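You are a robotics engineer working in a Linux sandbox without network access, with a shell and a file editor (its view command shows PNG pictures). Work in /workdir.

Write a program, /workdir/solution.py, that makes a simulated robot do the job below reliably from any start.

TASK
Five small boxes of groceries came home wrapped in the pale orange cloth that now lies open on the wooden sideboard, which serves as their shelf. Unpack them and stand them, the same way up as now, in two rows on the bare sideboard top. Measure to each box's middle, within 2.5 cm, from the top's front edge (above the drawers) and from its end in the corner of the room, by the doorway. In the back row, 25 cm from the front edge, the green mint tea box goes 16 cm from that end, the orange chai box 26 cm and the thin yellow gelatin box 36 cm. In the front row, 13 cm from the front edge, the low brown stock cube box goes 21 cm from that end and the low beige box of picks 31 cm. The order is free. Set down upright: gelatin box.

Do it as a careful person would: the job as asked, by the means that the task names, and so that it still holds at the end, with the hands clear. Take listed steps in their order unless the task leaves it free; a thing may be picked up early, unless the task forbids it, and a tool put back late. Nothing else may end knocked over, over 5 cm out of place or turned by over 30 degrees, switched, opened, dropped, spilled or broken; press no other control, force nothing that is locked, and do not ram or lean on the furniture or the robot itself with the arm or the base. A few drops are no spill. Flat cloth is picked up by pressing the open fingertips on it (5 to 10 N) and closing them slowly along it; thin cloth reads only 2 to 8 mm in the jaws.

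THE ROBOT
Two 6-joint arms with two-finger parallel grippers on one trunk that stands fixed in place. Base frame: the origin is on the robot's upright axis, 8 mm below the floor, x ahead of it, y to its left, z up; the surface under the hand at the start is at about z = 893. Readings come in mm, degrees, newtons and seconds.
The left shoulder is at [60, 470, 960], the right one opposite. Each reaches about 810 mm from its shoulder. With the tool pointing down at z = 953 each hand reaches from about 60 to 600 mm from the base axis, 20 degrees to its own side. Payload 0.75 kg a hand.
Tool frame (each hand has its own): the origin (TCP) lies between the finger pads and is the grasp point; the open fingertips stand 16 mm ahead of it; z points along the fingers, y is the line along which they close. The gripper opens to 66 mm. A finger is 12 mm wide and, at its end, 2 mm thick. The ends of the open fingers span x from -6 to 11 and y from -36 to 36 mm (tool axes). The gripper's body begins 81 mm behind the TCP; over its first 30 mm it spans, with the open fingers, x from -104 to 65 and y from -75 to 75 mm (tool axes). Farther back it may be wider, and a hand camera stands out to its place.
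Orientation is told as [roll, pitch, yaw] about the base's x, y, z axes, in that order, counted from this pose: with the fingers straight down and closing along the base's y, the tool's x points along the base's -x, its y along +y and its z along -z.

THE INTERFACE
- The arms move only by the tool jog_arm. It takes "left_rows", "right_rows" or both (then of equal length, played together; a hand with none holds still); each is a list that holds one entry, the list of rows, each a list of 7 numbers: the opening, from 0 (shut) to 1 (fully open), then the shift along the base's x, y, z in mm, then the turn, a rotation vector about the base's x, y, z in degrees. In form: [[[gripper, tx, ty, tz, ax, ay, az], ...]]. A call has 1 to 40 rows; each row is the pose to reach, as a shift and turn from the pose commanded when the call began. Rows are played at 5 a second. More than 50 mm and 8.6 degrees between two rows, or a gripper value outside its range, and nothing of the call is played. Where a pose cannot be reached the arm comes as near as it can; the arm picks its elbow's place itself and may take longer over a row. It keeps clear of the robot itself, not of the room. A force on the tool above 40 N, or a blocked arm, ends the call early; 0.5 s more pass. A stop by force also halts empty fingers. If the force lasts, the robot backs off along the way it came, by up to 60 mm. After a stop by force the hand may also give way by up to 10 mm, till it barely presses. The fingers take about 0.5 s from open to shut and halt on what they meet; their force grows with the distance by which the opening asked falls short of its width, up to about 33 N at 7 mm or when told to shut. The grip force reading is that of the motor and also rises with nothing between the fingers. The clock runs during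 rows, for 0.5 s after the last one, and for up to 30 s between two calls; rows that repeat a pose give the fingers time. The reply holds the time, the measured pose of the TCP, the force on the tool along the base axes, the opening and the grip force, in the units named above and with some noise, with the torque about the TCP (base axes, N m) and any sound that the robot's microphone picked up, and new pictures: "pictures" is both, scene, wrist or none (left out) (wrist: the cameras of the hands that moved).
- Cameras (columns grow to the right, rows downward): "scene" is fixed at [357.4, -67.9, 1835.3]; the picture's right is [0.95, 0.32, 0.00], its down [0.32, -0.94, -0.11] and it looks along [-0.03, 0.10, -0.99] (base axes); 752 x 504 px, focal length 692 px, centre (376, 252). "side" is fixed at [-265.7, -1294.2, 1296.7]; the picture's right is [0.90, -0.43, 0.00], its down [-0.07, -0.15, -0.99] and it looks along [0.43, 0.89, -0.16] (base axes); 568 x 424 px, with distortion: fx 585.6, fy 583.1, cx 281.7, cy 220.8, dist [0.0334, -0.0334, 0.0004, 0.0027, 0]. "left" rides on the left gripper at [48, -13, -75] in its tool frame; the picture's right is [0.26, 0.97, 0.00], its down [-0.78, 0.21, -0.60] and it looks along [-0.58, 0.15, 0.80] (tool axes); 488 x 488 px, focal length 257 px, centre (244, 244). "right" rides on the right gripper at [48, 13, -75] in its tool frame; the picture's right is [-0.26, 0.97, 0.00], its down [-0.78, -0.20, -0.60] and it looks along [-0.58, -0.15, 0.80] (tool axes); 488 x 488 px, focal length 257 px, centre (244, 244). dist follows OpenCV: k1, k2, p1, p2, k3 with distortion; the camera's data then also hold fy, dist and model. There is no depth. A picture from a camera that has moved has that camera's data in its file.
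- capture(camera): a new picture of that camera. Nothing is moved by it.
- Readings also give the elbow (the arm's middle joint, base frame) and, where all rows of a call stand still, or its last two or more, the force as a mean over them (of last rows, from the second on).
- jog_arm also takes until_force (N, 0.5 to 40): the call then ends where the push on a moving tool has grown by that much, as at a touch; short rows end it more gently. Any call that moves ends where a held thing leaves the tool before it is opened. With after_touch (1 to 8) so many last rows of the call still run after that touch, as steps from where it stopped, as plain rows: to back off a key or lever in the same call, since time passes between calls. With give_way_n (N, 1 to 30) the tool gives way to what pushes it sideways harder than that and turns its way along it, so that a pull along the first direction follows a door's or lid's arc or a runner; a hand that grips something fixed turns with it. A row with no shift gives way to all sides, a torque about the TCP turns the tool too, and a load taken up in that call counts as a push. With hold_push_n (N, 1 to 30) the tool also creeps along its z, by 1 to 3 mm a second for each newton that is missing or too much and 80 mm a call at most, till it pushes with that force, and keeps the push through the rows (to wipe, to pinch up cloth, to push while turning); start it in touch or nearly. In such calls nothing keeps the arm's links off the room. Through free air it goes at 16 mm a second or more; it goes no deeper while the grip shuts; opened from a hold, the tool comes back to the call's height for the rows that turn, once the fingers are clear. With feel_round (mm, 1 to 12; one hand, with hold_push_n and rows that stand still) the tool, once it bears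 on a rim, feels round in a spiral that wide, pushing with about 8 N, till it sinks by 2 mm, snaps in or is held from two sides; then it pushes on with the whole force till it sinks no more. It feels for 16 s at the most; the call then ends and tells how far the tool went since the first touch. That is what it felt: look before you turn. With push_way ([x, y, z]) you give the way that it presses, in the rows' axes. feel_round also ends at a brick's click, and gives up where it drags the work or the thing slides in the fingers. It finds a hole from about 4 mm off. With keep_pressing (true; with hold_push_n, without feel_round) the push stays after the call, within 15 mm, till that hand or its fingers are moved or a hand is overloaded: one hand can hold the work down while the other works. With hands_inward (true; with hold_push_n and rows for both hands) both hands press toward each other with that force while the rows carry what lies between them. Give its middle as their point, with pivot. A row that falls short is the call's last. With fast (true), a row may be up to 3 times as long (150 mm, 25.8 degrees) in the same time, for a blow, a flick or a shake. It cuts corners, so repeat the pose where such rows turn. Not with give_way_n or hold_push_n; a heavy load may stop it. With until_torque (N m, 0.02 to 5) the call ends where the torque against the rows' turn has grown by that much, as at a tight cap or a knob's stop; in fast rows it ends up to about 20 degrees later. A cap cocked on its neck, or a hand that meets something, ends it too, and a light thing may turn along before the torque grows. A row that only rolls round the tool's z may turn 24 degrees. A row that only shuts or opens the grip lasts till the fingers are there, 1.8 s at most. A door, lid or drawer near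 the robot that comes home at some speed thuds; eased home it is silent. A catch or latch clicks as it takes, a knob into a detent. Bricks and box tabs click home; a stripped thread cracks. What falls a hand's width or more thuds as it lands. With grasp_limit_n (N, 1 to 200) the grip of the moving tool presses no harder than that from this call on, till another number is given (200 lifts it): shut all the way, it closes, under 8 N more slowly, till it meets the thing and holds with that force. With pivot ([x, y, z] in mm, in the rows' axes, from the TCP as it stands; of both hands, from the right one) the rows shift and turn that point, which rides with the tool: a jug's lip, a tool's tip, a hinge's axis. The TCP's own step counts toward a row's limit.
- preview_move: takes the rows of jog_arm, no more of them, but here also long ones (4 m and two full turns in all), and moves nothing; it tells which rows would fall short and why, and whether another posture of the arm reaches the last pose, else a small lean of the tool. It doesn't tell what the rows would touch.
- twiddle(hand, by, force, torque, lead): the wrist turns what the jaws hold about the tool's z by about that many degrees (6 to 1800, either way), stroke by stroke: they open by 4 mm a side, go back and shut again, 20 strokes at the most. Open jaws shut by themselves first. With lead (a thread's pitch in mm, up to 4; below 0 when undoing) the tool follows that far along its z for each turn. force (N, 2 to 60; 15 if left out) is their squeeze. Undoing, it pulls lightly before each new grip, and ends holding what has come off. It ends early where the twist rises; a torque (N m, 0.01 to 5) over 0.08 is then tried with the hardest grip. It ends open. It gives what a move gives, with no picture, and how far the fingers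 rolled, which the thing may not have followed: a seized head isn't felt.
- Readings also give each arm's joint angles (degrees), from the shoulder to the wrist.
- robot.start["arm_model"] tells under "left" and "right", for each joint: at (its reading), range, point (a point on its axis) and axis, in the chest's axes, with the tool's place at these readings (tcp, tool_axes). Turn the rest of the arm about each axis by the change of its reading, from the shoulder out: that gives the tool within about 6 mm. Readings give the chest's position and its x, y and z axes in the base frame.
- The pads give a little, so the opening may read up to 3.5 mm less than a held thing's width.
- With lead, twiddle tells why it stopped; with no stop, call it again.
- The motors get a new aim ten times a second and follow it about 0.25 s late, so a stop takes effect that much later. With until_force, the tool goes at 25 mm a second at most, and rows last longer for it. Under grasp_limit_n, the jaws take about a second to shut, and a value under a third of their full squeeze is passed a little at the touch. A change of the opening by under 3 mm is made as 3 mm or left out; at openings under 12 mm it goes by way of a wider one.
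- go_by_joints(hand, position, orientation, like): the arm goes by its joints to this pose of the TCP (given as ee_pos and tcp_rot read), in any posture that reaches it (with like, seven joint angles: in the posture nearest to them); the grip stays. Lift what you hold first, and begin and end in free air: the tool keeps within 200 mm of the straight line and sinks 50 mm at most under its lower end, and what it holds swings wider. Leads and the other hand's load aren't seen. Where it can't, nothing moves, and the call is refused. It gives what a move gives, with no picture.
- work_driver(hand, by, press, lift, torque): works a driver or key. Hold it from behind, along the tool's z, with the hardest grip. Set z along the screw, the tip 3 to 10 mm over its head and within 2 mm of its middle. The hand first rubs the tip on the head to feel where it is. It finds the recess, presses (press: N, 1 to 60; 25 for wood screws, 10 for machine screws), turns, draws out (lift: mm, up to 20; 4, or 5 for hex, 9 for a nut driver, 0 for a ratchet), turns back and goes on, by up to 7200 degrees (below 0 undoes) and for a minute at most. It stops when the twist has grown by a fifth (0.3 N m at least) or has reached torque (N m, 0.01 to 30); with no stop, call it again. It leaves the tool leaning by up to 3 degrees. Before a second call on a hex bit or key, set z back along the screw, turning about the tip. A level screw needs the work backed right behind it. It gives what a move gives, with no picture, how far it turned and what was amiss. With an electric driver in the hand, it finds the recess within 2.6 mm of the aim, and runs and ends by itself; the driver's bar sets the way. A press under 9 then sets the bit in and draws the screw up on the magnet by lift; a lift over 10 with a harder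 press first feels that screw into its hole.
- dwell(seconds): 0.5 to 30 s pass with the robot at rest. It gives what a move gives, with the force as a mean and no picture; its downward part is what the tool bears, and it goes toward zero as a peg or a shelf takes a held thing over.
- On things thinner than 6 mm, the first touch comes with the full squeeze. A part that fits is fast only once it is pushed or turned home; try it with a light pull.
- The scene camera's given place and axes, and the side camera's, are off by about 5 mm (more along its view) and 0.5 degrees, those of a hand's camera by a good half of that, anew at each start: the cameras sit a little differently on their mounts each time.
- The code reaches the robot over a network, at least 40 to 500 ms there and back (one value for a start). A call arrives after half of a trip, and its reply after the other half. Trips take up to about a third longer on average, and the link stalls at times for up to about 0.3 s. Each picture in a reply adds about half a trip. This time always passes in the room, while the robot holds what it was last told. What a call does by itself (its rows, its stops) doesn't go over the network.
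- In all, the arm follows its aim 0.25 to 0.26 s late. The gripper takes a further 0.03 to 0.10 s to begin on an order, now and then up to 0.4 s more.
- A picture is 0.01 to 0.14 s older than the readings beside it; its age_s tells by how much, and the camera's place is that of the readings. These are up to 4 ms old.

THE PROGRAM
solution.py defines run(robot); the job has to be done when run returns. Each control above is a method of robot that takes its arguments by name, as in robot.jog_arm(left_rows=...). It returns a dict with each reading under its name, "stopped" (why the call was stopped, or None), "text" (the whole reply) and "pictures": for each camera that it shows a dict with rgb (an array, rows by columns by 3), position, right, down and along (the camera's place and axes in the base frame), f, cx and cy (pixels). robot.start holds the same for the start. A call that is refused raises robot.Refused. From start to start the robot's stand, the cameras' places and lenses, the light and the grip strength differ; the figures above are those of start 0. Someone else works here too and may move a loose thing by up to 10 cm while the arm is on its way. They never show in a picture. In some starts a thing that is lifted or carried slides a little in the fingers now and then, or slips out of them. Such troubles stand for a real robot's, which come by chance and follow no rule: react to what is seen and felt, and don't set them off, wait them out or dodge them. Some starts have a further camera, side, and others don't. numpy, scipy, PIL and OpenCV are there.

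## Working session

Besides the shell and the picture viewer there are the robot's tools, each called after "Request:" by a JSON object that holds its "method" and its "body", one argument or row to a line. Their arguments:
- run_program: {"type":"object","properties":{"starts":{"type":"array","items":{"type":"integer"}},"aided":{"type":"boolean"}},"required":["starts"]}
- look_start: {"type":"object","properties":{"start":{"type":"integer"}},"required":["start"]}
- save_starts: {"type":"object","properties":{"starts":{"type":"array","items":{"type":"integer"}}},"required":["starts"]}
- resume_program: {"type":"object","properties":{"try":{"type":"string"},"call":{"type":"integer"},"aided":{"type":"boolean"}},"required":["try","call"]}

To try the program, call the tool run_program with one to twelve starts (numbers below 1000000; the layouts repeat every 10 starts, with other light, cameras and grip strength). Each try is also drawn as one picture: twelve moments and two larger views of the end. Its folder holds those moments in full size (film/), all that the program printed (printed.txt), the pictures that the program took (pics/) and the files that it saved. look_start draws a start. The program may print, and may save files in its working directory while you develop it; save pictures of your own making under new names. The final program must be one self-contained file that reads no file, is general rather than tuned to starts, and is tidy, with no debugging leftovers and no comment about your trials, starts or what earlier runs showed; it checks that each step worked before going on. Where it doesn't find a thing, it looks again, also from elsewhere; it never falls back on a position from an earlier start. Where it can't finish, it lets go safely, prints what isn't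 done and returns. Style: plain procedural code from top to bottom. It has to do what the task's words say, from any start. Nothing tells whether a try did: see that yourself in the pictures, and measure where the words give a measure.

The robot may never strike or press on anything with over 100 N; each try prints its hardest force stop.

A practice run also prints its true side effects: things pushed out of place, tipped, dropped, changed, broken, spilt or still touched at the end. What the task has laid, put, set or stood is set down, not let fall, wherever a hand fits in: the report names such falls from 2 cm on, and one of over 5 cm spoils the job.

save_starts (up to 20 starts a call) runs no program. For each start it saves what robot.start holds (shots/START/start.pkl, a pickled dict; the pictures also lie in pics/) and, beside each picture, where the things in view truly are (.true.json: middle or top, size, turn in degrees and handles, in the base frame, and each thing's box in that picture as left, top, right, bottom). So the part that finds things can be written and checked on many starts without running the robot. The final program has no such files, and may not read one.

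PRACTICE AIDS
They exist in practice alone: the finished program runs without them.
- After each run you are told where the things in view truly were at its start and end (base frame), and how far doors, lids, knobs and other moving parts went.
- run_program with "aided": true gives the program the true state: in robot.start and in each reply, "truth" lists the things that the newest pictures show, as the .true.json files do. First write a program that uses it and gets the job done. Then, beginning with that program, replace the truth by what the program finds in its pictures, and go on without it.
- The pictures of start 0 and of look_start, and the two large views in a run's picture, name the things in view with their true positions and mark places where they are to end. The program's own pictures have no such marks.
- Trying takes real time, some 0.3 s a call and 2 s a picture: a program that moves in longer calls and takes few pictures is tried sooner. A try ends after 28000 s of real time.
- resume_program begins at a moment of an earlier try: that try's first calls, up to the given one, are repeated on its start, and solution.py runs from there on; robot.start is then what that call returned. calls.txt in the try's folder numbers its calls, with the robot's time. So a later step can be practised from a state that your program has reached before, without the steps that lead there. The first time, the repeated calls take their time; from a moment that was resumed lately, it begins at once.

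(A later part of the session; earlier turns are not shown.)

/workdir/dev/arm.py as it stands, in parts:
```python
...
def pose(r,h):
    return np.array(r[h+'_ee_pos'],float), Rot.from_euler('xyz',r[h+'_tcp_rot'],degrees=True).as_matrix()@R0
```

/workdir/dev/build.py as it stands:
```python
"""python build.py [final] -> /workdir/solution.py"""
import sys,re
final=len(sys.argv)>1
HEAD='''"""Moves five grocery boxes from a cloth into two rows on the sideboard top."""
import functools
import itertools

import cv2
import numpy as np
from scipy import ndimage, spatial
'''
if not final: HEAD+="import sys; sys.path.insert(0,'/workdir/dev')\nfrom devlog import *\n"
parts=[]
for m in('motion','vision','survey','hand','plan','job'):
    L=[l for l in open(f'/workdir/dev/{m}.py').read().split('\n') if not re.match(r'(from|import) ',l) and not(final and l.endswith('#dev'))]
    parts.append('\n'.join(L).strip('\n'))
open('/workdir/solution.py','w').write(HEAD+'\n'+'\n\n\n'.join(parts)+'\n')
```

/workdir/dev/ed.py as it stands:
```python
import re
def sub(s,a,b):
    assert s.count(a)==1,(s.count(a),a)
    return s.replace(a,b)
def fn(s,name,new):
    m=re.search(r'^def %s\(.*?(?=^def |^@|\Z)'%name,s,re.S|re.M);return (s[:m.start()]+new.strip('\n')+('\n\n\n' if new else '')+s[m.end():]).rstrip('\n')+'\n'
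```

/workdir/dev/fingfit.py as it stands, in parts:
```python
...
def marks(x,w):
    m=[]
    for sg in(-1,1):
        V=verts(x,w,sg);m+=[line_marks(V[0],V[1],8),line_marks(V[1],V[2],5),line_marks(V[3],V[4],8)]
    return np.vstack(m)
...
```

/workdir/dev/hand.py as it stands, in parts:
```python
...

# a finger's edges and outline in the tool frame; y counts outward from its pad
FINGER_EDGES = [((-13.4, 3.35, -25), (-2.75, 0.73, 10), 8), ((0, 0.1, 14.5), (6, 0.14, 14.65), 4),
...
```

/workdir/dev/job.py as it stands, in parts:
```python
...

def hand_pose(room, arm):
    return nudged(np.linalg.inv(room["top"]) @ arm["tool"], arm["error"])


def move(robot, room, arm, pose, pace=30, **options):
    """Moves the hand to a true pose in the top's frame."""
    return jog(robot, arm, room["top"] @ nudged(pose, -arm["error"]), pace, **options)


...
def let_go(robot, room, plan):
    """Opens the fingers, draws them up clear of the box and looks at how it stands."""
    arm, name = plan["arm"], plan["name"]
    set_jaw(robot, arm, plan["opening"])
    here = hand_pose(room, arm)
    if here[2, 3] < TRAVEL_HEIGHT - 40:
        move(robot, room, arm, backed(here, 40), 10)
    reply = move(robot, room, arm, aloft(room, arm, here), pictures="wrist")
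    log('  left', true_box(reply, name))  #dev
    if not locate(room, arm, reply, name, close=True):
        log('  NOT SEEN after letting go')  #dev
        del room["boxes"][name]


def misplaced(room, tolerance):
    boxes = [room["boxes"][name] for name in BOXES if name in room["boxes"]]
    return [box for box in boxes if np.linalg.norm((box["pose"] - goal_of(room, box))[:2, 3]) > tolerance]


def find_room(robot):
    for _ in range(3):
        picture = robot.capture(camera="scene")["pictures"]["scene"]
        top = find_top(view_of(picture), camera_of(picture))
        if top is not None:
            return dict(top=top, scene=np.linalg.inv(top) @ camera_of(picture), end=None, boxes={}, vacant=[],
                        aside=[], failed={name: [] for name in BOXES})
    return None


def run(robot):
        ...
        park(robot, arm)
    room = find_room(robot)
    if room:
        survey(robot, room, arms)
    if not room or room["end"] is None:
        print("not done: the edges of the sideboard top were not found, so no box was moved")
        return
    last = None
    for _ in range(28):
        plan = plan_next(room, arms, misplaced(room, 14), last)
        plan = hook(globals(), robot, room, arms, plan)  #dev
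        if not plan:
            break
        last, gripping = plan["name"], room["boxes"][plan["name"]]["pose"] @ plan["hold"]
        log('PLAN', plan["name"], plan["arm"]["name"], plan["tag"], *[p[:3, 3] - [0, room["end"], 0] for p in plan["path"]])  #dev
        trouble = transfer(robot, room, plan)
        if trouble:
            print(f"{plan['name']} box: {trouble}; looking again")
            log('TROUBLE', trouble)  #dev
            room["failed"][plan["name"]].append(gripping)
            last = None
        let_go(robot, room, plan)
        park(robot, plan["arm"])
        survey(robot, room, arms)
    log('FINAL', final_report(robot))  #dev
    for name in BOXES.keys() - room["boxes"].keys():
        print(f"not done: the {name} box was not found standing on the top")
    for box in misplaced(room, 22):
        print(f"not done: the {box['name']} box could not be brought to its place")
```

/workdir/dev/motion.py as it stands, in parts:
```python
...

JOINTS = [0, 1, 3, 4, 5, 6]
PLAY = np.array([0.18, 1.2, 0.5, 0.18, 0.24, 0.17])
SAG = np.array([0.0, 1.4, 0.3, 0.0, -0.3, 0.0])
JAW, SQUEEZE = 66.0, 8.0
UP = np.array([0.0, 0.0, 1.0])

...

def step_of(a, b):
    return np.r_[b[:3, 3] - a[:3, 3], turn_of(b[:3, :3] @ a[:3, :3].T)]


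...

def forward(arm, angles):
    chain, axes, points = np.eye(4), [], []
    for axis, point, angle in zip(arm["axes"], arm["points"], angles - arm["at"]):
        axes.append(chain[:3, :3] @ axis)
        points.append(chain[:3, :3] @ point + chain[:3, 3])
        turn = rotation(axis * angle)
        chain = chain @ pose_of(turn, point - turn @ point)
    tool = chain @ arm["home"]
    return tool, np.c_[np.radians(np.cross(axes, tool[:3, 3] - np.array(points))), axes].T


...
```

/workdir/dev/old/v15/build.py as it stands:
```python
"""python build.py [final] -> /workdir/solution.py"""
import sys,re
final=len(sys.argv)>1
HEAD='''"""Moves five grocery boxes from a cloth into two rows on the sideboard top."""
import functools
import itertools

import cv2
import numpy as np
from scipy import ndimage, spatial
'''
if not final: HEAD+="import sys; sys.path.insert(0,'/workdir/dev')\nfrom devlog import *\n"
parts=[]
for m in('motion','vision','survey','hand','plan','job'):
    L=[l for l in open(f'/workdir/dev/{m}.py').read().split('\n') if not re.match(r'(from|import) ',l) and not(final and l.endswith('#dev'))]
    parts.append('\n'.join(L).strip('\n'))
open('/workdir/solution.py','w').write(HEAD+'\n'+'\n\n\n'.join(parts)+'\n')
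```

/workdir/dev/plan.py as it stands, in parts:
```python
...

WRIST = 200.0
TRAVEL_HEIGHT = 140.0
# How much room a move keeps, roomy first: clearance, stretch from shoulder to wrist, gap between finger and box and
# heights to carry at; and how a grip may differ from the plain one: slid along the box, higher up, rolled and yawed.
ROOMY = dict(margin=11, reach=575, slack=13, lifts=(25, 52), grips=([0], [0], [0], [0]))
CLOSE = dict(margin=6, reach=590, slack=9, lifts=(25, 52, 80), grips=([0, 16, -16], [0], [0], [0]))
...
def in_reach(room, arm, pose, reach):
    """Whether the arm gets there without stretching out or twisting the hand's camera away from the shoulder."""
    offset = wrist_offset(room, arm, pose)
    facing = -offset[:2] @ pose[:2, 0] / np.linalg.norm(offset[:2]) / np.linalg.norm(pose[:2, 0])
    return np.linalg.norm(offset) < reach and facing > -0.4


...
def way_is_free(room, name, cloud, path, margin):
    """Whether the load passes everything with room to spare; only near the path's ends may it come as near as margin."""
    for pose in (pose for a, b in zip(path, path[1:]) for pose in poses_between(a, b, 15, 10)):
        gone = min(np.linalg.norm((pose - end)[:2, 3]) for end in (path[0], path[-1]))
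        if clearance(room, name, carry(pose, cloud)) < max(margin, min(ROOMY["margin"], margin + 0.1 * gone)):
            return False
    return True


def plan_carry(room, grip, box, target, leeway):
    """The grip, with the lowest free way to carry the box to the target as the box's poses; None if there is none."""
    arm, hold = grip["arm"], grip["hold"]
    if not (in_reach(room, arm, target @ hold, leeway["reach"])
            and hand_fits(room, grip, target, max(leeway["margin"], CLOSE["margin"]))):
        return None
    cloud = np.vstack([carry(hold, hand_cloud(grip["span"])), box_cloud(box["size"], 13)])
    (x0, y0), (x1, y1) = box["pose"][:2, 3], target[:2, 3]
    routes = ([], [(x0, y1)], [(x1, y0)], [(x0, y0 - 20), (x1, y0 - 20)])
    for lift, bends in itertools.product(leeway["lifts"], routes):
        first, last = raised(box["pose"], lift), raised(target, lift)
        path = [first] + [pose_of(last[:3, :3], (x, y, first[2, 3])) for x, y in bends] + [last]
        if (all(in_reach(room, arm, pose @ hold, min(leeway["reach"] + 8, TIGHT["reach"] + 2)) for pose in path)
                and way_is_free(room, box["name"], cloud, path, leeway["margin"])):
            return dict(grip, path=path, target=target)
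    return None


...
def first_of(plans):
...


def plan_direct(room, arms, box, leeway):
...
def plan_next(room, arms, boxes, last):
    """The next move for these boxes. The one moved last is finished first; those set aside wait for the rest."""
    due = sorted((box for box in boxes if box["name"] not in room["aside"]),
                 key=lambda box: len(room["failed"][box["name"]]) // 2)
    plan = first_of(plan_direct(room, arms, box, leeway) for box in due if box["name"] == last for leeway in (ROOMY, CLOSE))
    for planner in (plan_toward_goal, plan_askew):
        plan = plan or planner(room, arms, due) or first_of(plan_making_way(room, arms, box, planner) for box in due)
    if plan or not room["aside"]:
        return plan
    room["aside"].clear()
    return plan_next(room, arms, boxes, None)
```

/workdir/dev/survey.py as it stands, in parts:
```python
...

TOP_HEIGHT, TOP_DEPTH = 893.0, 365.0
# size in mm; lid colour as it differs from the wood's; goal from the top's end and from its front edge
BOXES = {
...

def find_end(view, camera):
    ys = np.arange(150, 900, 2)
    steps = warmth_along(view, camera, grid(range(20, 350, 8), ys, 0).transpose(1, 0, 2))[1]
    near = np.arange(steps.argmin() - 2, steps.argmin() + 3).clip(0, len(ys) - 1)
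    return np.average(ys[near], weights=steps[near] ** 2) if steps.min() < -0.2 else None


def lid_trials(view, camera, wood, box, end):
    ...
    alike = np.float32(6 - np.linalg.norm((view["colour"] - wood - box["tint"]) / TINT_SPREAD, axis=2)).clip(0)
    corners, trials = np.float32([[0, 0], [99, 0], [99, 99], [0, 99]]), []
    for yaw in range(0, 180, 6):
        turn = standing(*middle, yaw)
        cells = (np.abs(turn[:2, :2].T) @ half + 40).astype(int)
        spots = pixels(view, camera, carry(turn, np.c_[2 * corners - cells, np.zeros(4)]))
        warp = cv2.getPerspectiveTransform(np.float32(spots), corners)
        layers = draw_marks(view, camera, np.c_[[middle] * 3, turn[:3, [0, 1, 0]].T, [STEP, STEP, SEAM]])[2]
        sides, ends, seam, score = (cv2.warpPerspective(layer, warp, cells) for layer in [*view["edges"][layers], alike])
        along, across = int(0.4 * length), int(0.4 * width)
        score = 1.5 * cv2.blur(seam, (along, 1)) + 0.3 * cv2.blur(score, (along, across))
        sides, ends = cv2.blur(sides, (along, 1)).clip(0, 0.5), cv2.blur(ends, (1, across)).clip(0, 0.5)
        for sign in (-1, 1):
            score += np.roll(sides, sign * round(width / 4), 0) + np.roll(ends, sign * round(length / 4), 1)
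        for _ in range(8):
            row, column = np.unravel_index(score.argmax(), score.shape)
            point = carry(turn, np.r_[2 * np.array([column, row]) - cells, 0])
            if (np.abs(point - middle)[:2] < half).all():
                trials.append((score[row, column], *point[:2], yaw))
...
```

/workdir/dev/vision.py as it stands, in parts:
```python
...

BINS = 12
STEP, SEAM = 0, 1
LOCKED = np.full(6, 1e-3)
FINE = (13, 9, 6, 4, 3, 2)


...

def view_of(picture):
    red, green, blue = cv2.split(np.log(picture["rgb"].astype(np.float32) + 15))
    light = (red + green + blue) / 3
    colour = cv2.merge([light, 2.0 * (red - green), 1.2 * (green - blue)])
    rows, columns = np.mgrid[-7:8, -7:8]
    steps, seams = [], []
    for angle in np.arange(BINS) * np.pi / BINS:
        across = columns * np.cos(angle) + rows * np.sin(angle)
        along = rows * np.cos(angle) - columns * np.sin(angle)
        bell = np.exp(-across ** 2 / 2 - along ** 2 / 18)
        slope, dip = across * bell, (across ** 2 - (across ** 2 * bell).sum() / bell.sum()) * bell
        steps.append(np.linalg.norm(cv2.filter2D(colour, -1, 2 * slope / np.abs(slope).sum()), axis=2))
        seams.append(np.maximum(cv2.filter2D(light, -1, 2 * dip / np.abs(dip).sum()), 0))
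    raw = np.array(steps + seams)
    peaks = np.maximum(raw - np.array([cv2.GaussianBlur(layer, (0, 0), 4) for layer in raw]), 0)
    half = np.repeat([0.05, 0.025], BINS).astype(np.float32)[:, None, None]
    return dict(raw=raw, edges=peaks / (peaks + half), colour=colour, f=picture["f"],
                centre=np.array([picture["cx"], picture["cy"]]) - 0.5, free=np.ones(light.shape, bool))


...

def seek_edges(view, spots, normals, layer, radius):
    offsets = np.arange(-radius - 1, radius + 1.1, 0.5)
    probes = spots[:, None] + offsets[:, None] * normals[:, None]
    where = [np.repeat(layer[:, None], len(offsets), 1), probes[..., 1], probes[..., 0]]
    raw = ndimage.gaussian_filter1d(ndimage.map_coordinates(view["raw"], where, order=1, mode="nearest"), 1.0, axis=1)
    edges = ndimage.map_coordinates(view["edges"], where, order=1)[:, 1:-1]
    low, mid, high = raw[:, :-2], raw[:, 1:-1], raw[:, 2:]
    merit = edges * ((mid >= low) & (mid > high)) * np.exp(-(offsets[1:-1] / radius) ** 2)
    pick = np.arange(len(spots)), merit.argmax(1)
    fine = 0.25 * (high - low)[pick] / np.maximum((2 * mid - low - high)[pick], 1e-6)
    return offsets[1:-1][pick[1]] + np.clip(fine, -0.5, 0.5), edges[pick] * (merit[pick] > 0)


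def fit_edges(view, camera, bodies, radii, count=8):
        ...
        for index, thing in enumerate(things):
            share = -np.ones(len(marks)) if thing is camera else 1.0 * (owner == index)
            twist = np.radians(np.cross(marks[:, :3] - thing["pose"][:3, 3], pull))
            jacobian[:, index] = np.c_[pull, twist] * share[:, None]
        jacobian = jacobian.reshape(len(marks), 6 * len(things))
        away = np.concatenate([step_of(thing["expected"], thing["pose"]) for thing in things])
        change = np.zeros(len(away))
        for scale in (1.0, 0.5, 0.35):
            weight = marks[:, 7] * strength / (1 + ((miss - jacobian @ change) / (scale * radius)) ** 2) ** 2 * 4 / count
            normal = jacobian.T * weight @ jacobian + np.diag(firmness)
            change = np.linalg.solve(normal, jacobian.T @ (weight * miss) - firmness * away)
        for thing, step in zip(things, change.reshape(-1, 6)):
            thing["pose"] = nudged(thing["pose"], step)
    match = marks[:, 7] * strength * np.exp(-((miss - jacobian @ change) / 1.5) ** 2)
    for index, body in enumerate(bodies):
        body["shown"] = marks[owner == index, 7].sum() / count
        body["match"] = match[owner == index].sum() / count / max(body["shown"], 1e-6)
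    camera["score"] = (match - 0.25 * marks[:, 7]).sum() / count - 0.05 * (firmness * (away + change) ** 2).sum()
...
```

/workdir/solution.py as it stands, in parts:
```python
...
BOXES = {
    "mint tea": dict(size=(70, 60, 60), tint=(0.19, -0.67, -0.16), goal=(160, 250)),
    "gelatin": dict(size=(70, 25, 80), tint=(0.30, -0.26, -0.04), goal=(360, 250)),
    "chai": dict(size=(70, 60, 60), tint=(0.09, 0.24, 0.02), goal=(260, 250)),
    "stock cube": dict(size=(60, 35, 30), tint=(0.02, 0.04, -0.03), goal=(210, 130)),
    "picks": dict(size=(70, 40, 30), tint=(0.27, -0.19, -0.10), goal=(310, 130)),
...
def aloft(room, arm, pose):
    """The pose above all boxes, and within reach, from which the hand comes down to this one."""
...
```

```bash
cd /workdir/dev; python - <<'E'
from ed import *
s=open('motion.py').read()
s=sub(s,'''JOINTS = [0, 1, 3, 4, 5, 6]
PLAY = np.array([0.18, 1.2, 0.5, 0.18, 0.24, 0.17])
SAG = np.array([0.0, 1.4, 0.3, 0.0, -0.3, 0.0])
JAW, SQUEEZE = 66.0, 8.0
''','''
# ---- Poses and arm motion (mm, degrees, newtons)

JOINTS = [0, 1, 3, 4, 5, 6]  # the joint readings that belong to moving joints
PLAY = np.array([0.18, 1.2, 0.5, 0.18, 0.24, 0.17])  # how far friction keeps each joint behind its aim
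SAG = np.array([0.0, 1.4, 0.3, 0.0, -0.3, 0.0])  # how far the arm's weight draws each joint off its aim
JAW, SQUEEZE = 66.0, 8.0  # the widest opening; a grip that a light carton bears
''')
s=sub(s,'''def forward(arm, angles):
''','''def forward(arm, angles):
    """The tool's pose and its Jacobian at these joint angles."""
''')
s=sub(s,'''def step_of(a, b):
''','''def step_of(a, b):
    """The shift and the rotation vector that lead from one pose to another."""
''')
open('motion.py','w').write(s)

s=open('vision.py').read()
s=sub(s,'''BINS = 12
STEP, SEAM = 0, 1
LOCKED = np.full(6, 1e-3)
FINE = (13, 9, 6, 4, 3, 2)
''','''# ---- Fitting edge models to pictures

BINS = 12  # edge directions told apart
STEP, SEAM = 0, 1  # kinds of edge: a change of colour, a thin dark line
LOCKED = np.full(6, 1e-3)  # the spread of a pose that a fit may not change
FINE = (13, 9, 6, 4, 3, 2)  # how far to look for an edge in each round of a fit, in pixels
''')
s=sub(s,'''def view_of(picture):
''','''def view_of(picture):
    """A picture's colours and its edges, one layer for each kind and direction."""
''')
s=sub(s,'''def seek_edges(view, spots, normals, layer, radius):
''','''def seek_edges(view, spots, normals, layer, radius):
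    """How far along its normal each spot's likeliest edge lies, and how strong that is."""
''')
s=sub(s,'''            weight = marks[:, 7] * strength / (1 + ((miss - jacobian @ change) / (scale * radius)) ** 2) ** 2 * 4 / count
''','''            outlying = (1 + ((miss - jacobian @ change) / (scale * radius)) ** 2) ** 2
            weight = marks[:, 7] * strength / outlying * 4 / count
''')
open('vision.py','w').write(s)

s=open('survey.py').read()
s=sub(s,'''TOP_HEIGHT, TOP_DEPTH = 893.0, 365.0
''','''# ---- Finding the sideboard top and the boxes

TOP_HEIGHT, TOP_DEPTH = 893.0, 365.0  # the height is only a first guess for the fit
''')
s=sub(s,'''        sides, ends, seam, score = (cv2.warpPerspective(layer, warp, cells) for layer in [*view["edges"][layers], alike])
''','''        sides, ends, seam, score = (cv2.warpPerspective(layer, warp, cells)
                                    for layer in [*view["edges"][layers], alike])
''')
s=sub(s,'''def find_end(view, camera):
''','''def find_end(view, camera):
    """The y, in the top's frame, at which the wood ends in the corner; None if that is out of sight."""
''')
open('survey.py','w').write(s)

s=open('hand.py').read()
s=sub(s,"# a finger's edges","# ---- The hand cameras\n\n# a finger's edges")
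open('hand.py','w').write(s)

s=open('plan.py').read()
s=sub(s,'''WRIST = 200.0
TRAVEL_HEIGHT = 140.0
''','''# ---- Planning grips and ways, in the top's frame

WRIST = 200.0  # from the grasp point back to the wrist joint
TRAVEL_HEIGHT = 140.0
FRONT_LANE = 62.0  # how far from the front edge a box is carried to pass before the front row
''')
s=sub(s,'''    """Whether the load passes everything with room to spare; only near the path's ends may it come as near as margin."""''',
'''    """Whether the load passes everything with room to spare; only at the path's ends may it be as near as margin."""''')
s=sub(s,'''    """Whether the arm gets there without stretching out or twisting the hand's camera away from the shoulder."""''',
'''    """Whether the arm gets there without stretching out or twisting the hand's camera away from its own side."""''')
s=sub(s,'''< reach and facing > -0.4''','''< reach and facing > -0.4 and arm["side"] * pose[1, 0] > -0.6''')
s=sub(s,'''    routes = ([], [(x0, y1)], [(x1, y0)], [(x0, y0 - 20), (x1, y0 - 20)])
''','''    routes = ([], [(x0, y1)], [(x1, y0)], [(x0, y0 - 20), (x1, y0 - 20)], [(FRONT_LANE, y0), (FRONT_LANE, y1)])
''')
s=sub(s,'''    plan = first_of(plan_direct(room, arms, box, leeway) for box in due if box["name"] == last for leeway in (ROOMY, CLOSE))
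''','''    plan = first_of(plan_direct(room, arms, box, leeway)
                    for box in due if box["name"] == last for leeway in (ROOMY, CLOSE))
''')
open('plan.py','w').write(s)

s=open('job.py').read()
s=sub(s,'''def hand_pose(room, arm):
''','''# ---- The job

def hand_pose(room, arm):
    """Where the hand truly is in the top's frame: its reading, corrected by what its camera last showed."""
''')
open('job.py','w').write(s)
E
python t_plan.py; python t_plan.py 200
```

```text
0 min L5^25 | cha R35^25>(394,80) | cha L10^25 | sto R35^25>(394,80) | sto L0^25 | pic R10^25>(494,120) | pic L15^25 | gel L40 m6(16,0,0,0)^25
1 min L0^25 | gel L45^25 | cha L40^25>(397,80) | cha L0^25 | sto R45^25>(397,80) | sto L0^25 | pic R25^25>(517,120) | pic L15^25
2 min L0^25 | gel L20^25 | cha L25^25 | sto R45^25>(400,80) | sto L0^25 | pic L20^25
3 min L0^25 | gel L40^25 | cha L40^25>(389,80) | cha L0^25 | pic L35^25 | sto R40^25>(529,120) | sto L20^25
4 min L0^25 | gel L30^25 | cha L35^25>(397,80) | cha L0^25 | sto R45^25>(397,80) | sto L0^25 | pic L30^25
5 min L0^25 | gel L20^25 | cha L25^25 | pic L20^25 | sto R45^25>(563,120) | sto L15^25
6 min L0^25 | gel L20^25 | cha L25^25 | pic L20^25 | sto R40 m6^25>(578,120) | sto L15^25
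7 min L0^25 | gel L10^25 | cha L20^25 | pic L10^25 | sto L45^25>(579,120) | sto L10^25
8 min L0^25 | gel L15^25 | cha L20^25 | sto R45^25>(401,80) | sto L0^25 | pic L15^25
9 min L0^25 | gel L15^25 | cha L25^25 | sto R40^25>(397,80) | sto L0^25 | pic L20^25
stuck 9 of 181 time max 3.146803855895996 {'ASIDE': 0, 'm6': 67, 'm2': 17, ',3,': 10, '^52': 22, '^80': 2, '^105': 0}
33 MOVED cha(271,318,90) gap 25 | sto L20^25 8
39 MOVED cha(299,309,84) gap 5 | pic L5^25 8
65 MOVED min(152,309,94) gap 245 | gel L20^25 | cha L25^25 | pic L20^25 | sto R45^25>(563,120) | sto L10^25 7
67 MOVED cha(283,306,76) gap 18 | sto L10^25 7
73 MOVED cha(263,302,81) gap 29 | sto R40^25>(529,120) | sto L15^25 8
95 MOVED cha(249,298,88) gap 25 | pic L20^25 | sto R45^25>(563,120) | sto L15^25 7
109 MOVED cha(312,312,105) gap 21 | sto R40^25>(397,80) | sto L0^25 | pic L20^25 7
143 MOVED cha(248,304,95) gap 20 | sto L20^25 8
161 MOVED cha(277,316,94) gap 21 | pic R25^25>(517,120) | pic L20^25 9
```

```bash
cd /workdir/dev; python - <<'E'
from ed import *
s=open('job.py').read()
s=sub(s,"# ---- The job\n\n","# ---- The job\n\n\n")
s=sub(s,'''    reply = move(robot, room, arm, aloft(room, arm, here), pictures="wrist")
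''','''    for pace in (30, 15, 8):
        reply = move(robot, room, arm, aloft(room, arm, here), pace, pictures="wrist")
        if not reply["stopped"]:
            break
''')
s=sub(s,'''def find_room(robot):
''','''def find_room(robot):
    """What is known of the room to begin with: the top's frame, and the scene camera's pose in it."""
''')
s=sub(s,'''    for name in BOXES.keys() - room["boxes"].keys():
''','''    for name in sorted(BOXES.keys() - room["boxes"].keys()):
''')
s=sub(s,"for _ in range(28):","for _ in range(MOST_MOVES):")
s=sub(s,"misplaced(room, 14)","misplaced(room, GOOD_ENOUGH)")
s=sub(s,"misplaced(room, 22)","misplaced(room, TOO_FAR)")
s=sub(s,"# ---- The job\n\n\n",'''# ---- The job

MOST_MOVES = 28
GOOD_ENOUGH, TOO_FAR = 14.0, 22.0  # a box this near its goal is left alone; one this far off at the end is reported


''')
open('job.py','w').write(s)
E
python build.py final; cd ..; awk 'length>120{print FILENAME": "FNR": "length}' solution.py; grep -nE ' log\(|keep\(|hook\(|"tag"|#dev|truth|open\(' solution.py; python -c "import solution"; sed -n 1,24p solution.py; grep -n -B3 -A4 '^# ----' solution.py | head -80
```

```text
"""Moves five grocery boxes from a cloth into two rows on the sideboard top."""
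import functools
import itertools

import cv2
import numpy as np
from scipy import ndimage, spatial

# ---- Poses and arm motion (mm, degrees, newtons)

JOINTS = [0, 1, 3, 4, 5, 6]  # the joint readings that belong to moving joints
PLAY = np.array([0.18, 1.2, 0.5, 0.18, 0.24, 0.17])  # how far friction keeps each joint behind its aim
SAG = np.array([0.0, 1.4, 0.3, 0.0, -0.3, 0.0])  # how far the arm's weight draws each joint off its aim
JAW, SQUEEZE = 66.0, 8.0  # the widest opening; a grip that a light carton bears
UP = np.array([0.0, 0.0, 1.0])


def rotation(vector_deg):
    return cv2.Rodrigues(np.radians(np.asarray(vector_deg, float)))[0]


def turn_of(matrix):
    return np.degrees(cv2.Rodrigues(np.ascontiguousarray(matrix))[0].ravel())

6-import numpy as np
7-from scipy import ndimage, spatial
8-
9:# ---- Poses and arm motion (mm, degrees, newtons)
10-
11-JOINTS = [0, 1, 3, 4, 5, 6]  # the joint readings that belong to moving joints
12-PLAY = np.array([0.18, 1.2, 0.5, 0.18, 0.24, 0.17])  # how far friction keeps each joint behind its aim
13-SAG = np.array([0.0, 1.4, 0.3, 0.0, -0.3, 0.0])  # how far the arm's weight draws each joint off its aim
--
164-    return reply
165-
166-
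167:# ---- Fitting edge models to pictures
168-
169-BINS = 12  # edge directions told apart
170-STEP, SEAM = 0, 1  # kinds of edge: a change of colour, a thin dark line
171-LOCKED = np.full(6, 1e-3)  # the spread of a pose that a fit may not change
--
352-    return fit_edges(view, best, bodies, (6, 5, 4, 3, 2.5, 2))
353-
354-
355:# ---- Finding the sideboard top and the boxes
356-
357-TOP_HEIGHT, TOP_DEPTH = 893.0, 365.0  # the height is only a first guess for the fit
358-# size in mm; lid colour as it differs from the wood's; goal from the top's end and from its front edge
359-BOXES = {
--
527-        room[kind] = spatial.cKDTree(points[ndimage.binary_opening(where)][:, :2])
528-
529-
530:# ---- The hand cameras
531-
532-# a finger's edges and outline in the tool frame; y counts outward from its pad
533-FINGER_EDGES = [((-13.4, 3.35, -25), (-2.75, 0.73, 10), 8), ((0, 0.1, 14.5), (6, 0.14, 14.65), 4),
534-                ((9.74, 2.76, 12), (14.68, 10.8, -10), 8)]
--
558-    return view
559-
560-
561:# ---- Planning grips and ways, in the top's frame
562-
563-WRIST = 200.0  # from the grasp point back to the wrist joint
564-TRAVEL_HEIGHT = 140.0
565-FRONT_LANE = 62.0  # how far from the front edge a box is carried to pass before the front row
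--
767-    return plan_next(room, arms, boxes, None)
768-
769-
770:# ---- The job
771-
772-MOST_MOVES = 28
773-GOOD_ENOUGH, TOO_FAR = 14.0, 22.0  # a box this near its goal is left alone; one this far off at the end is reported
774-
```

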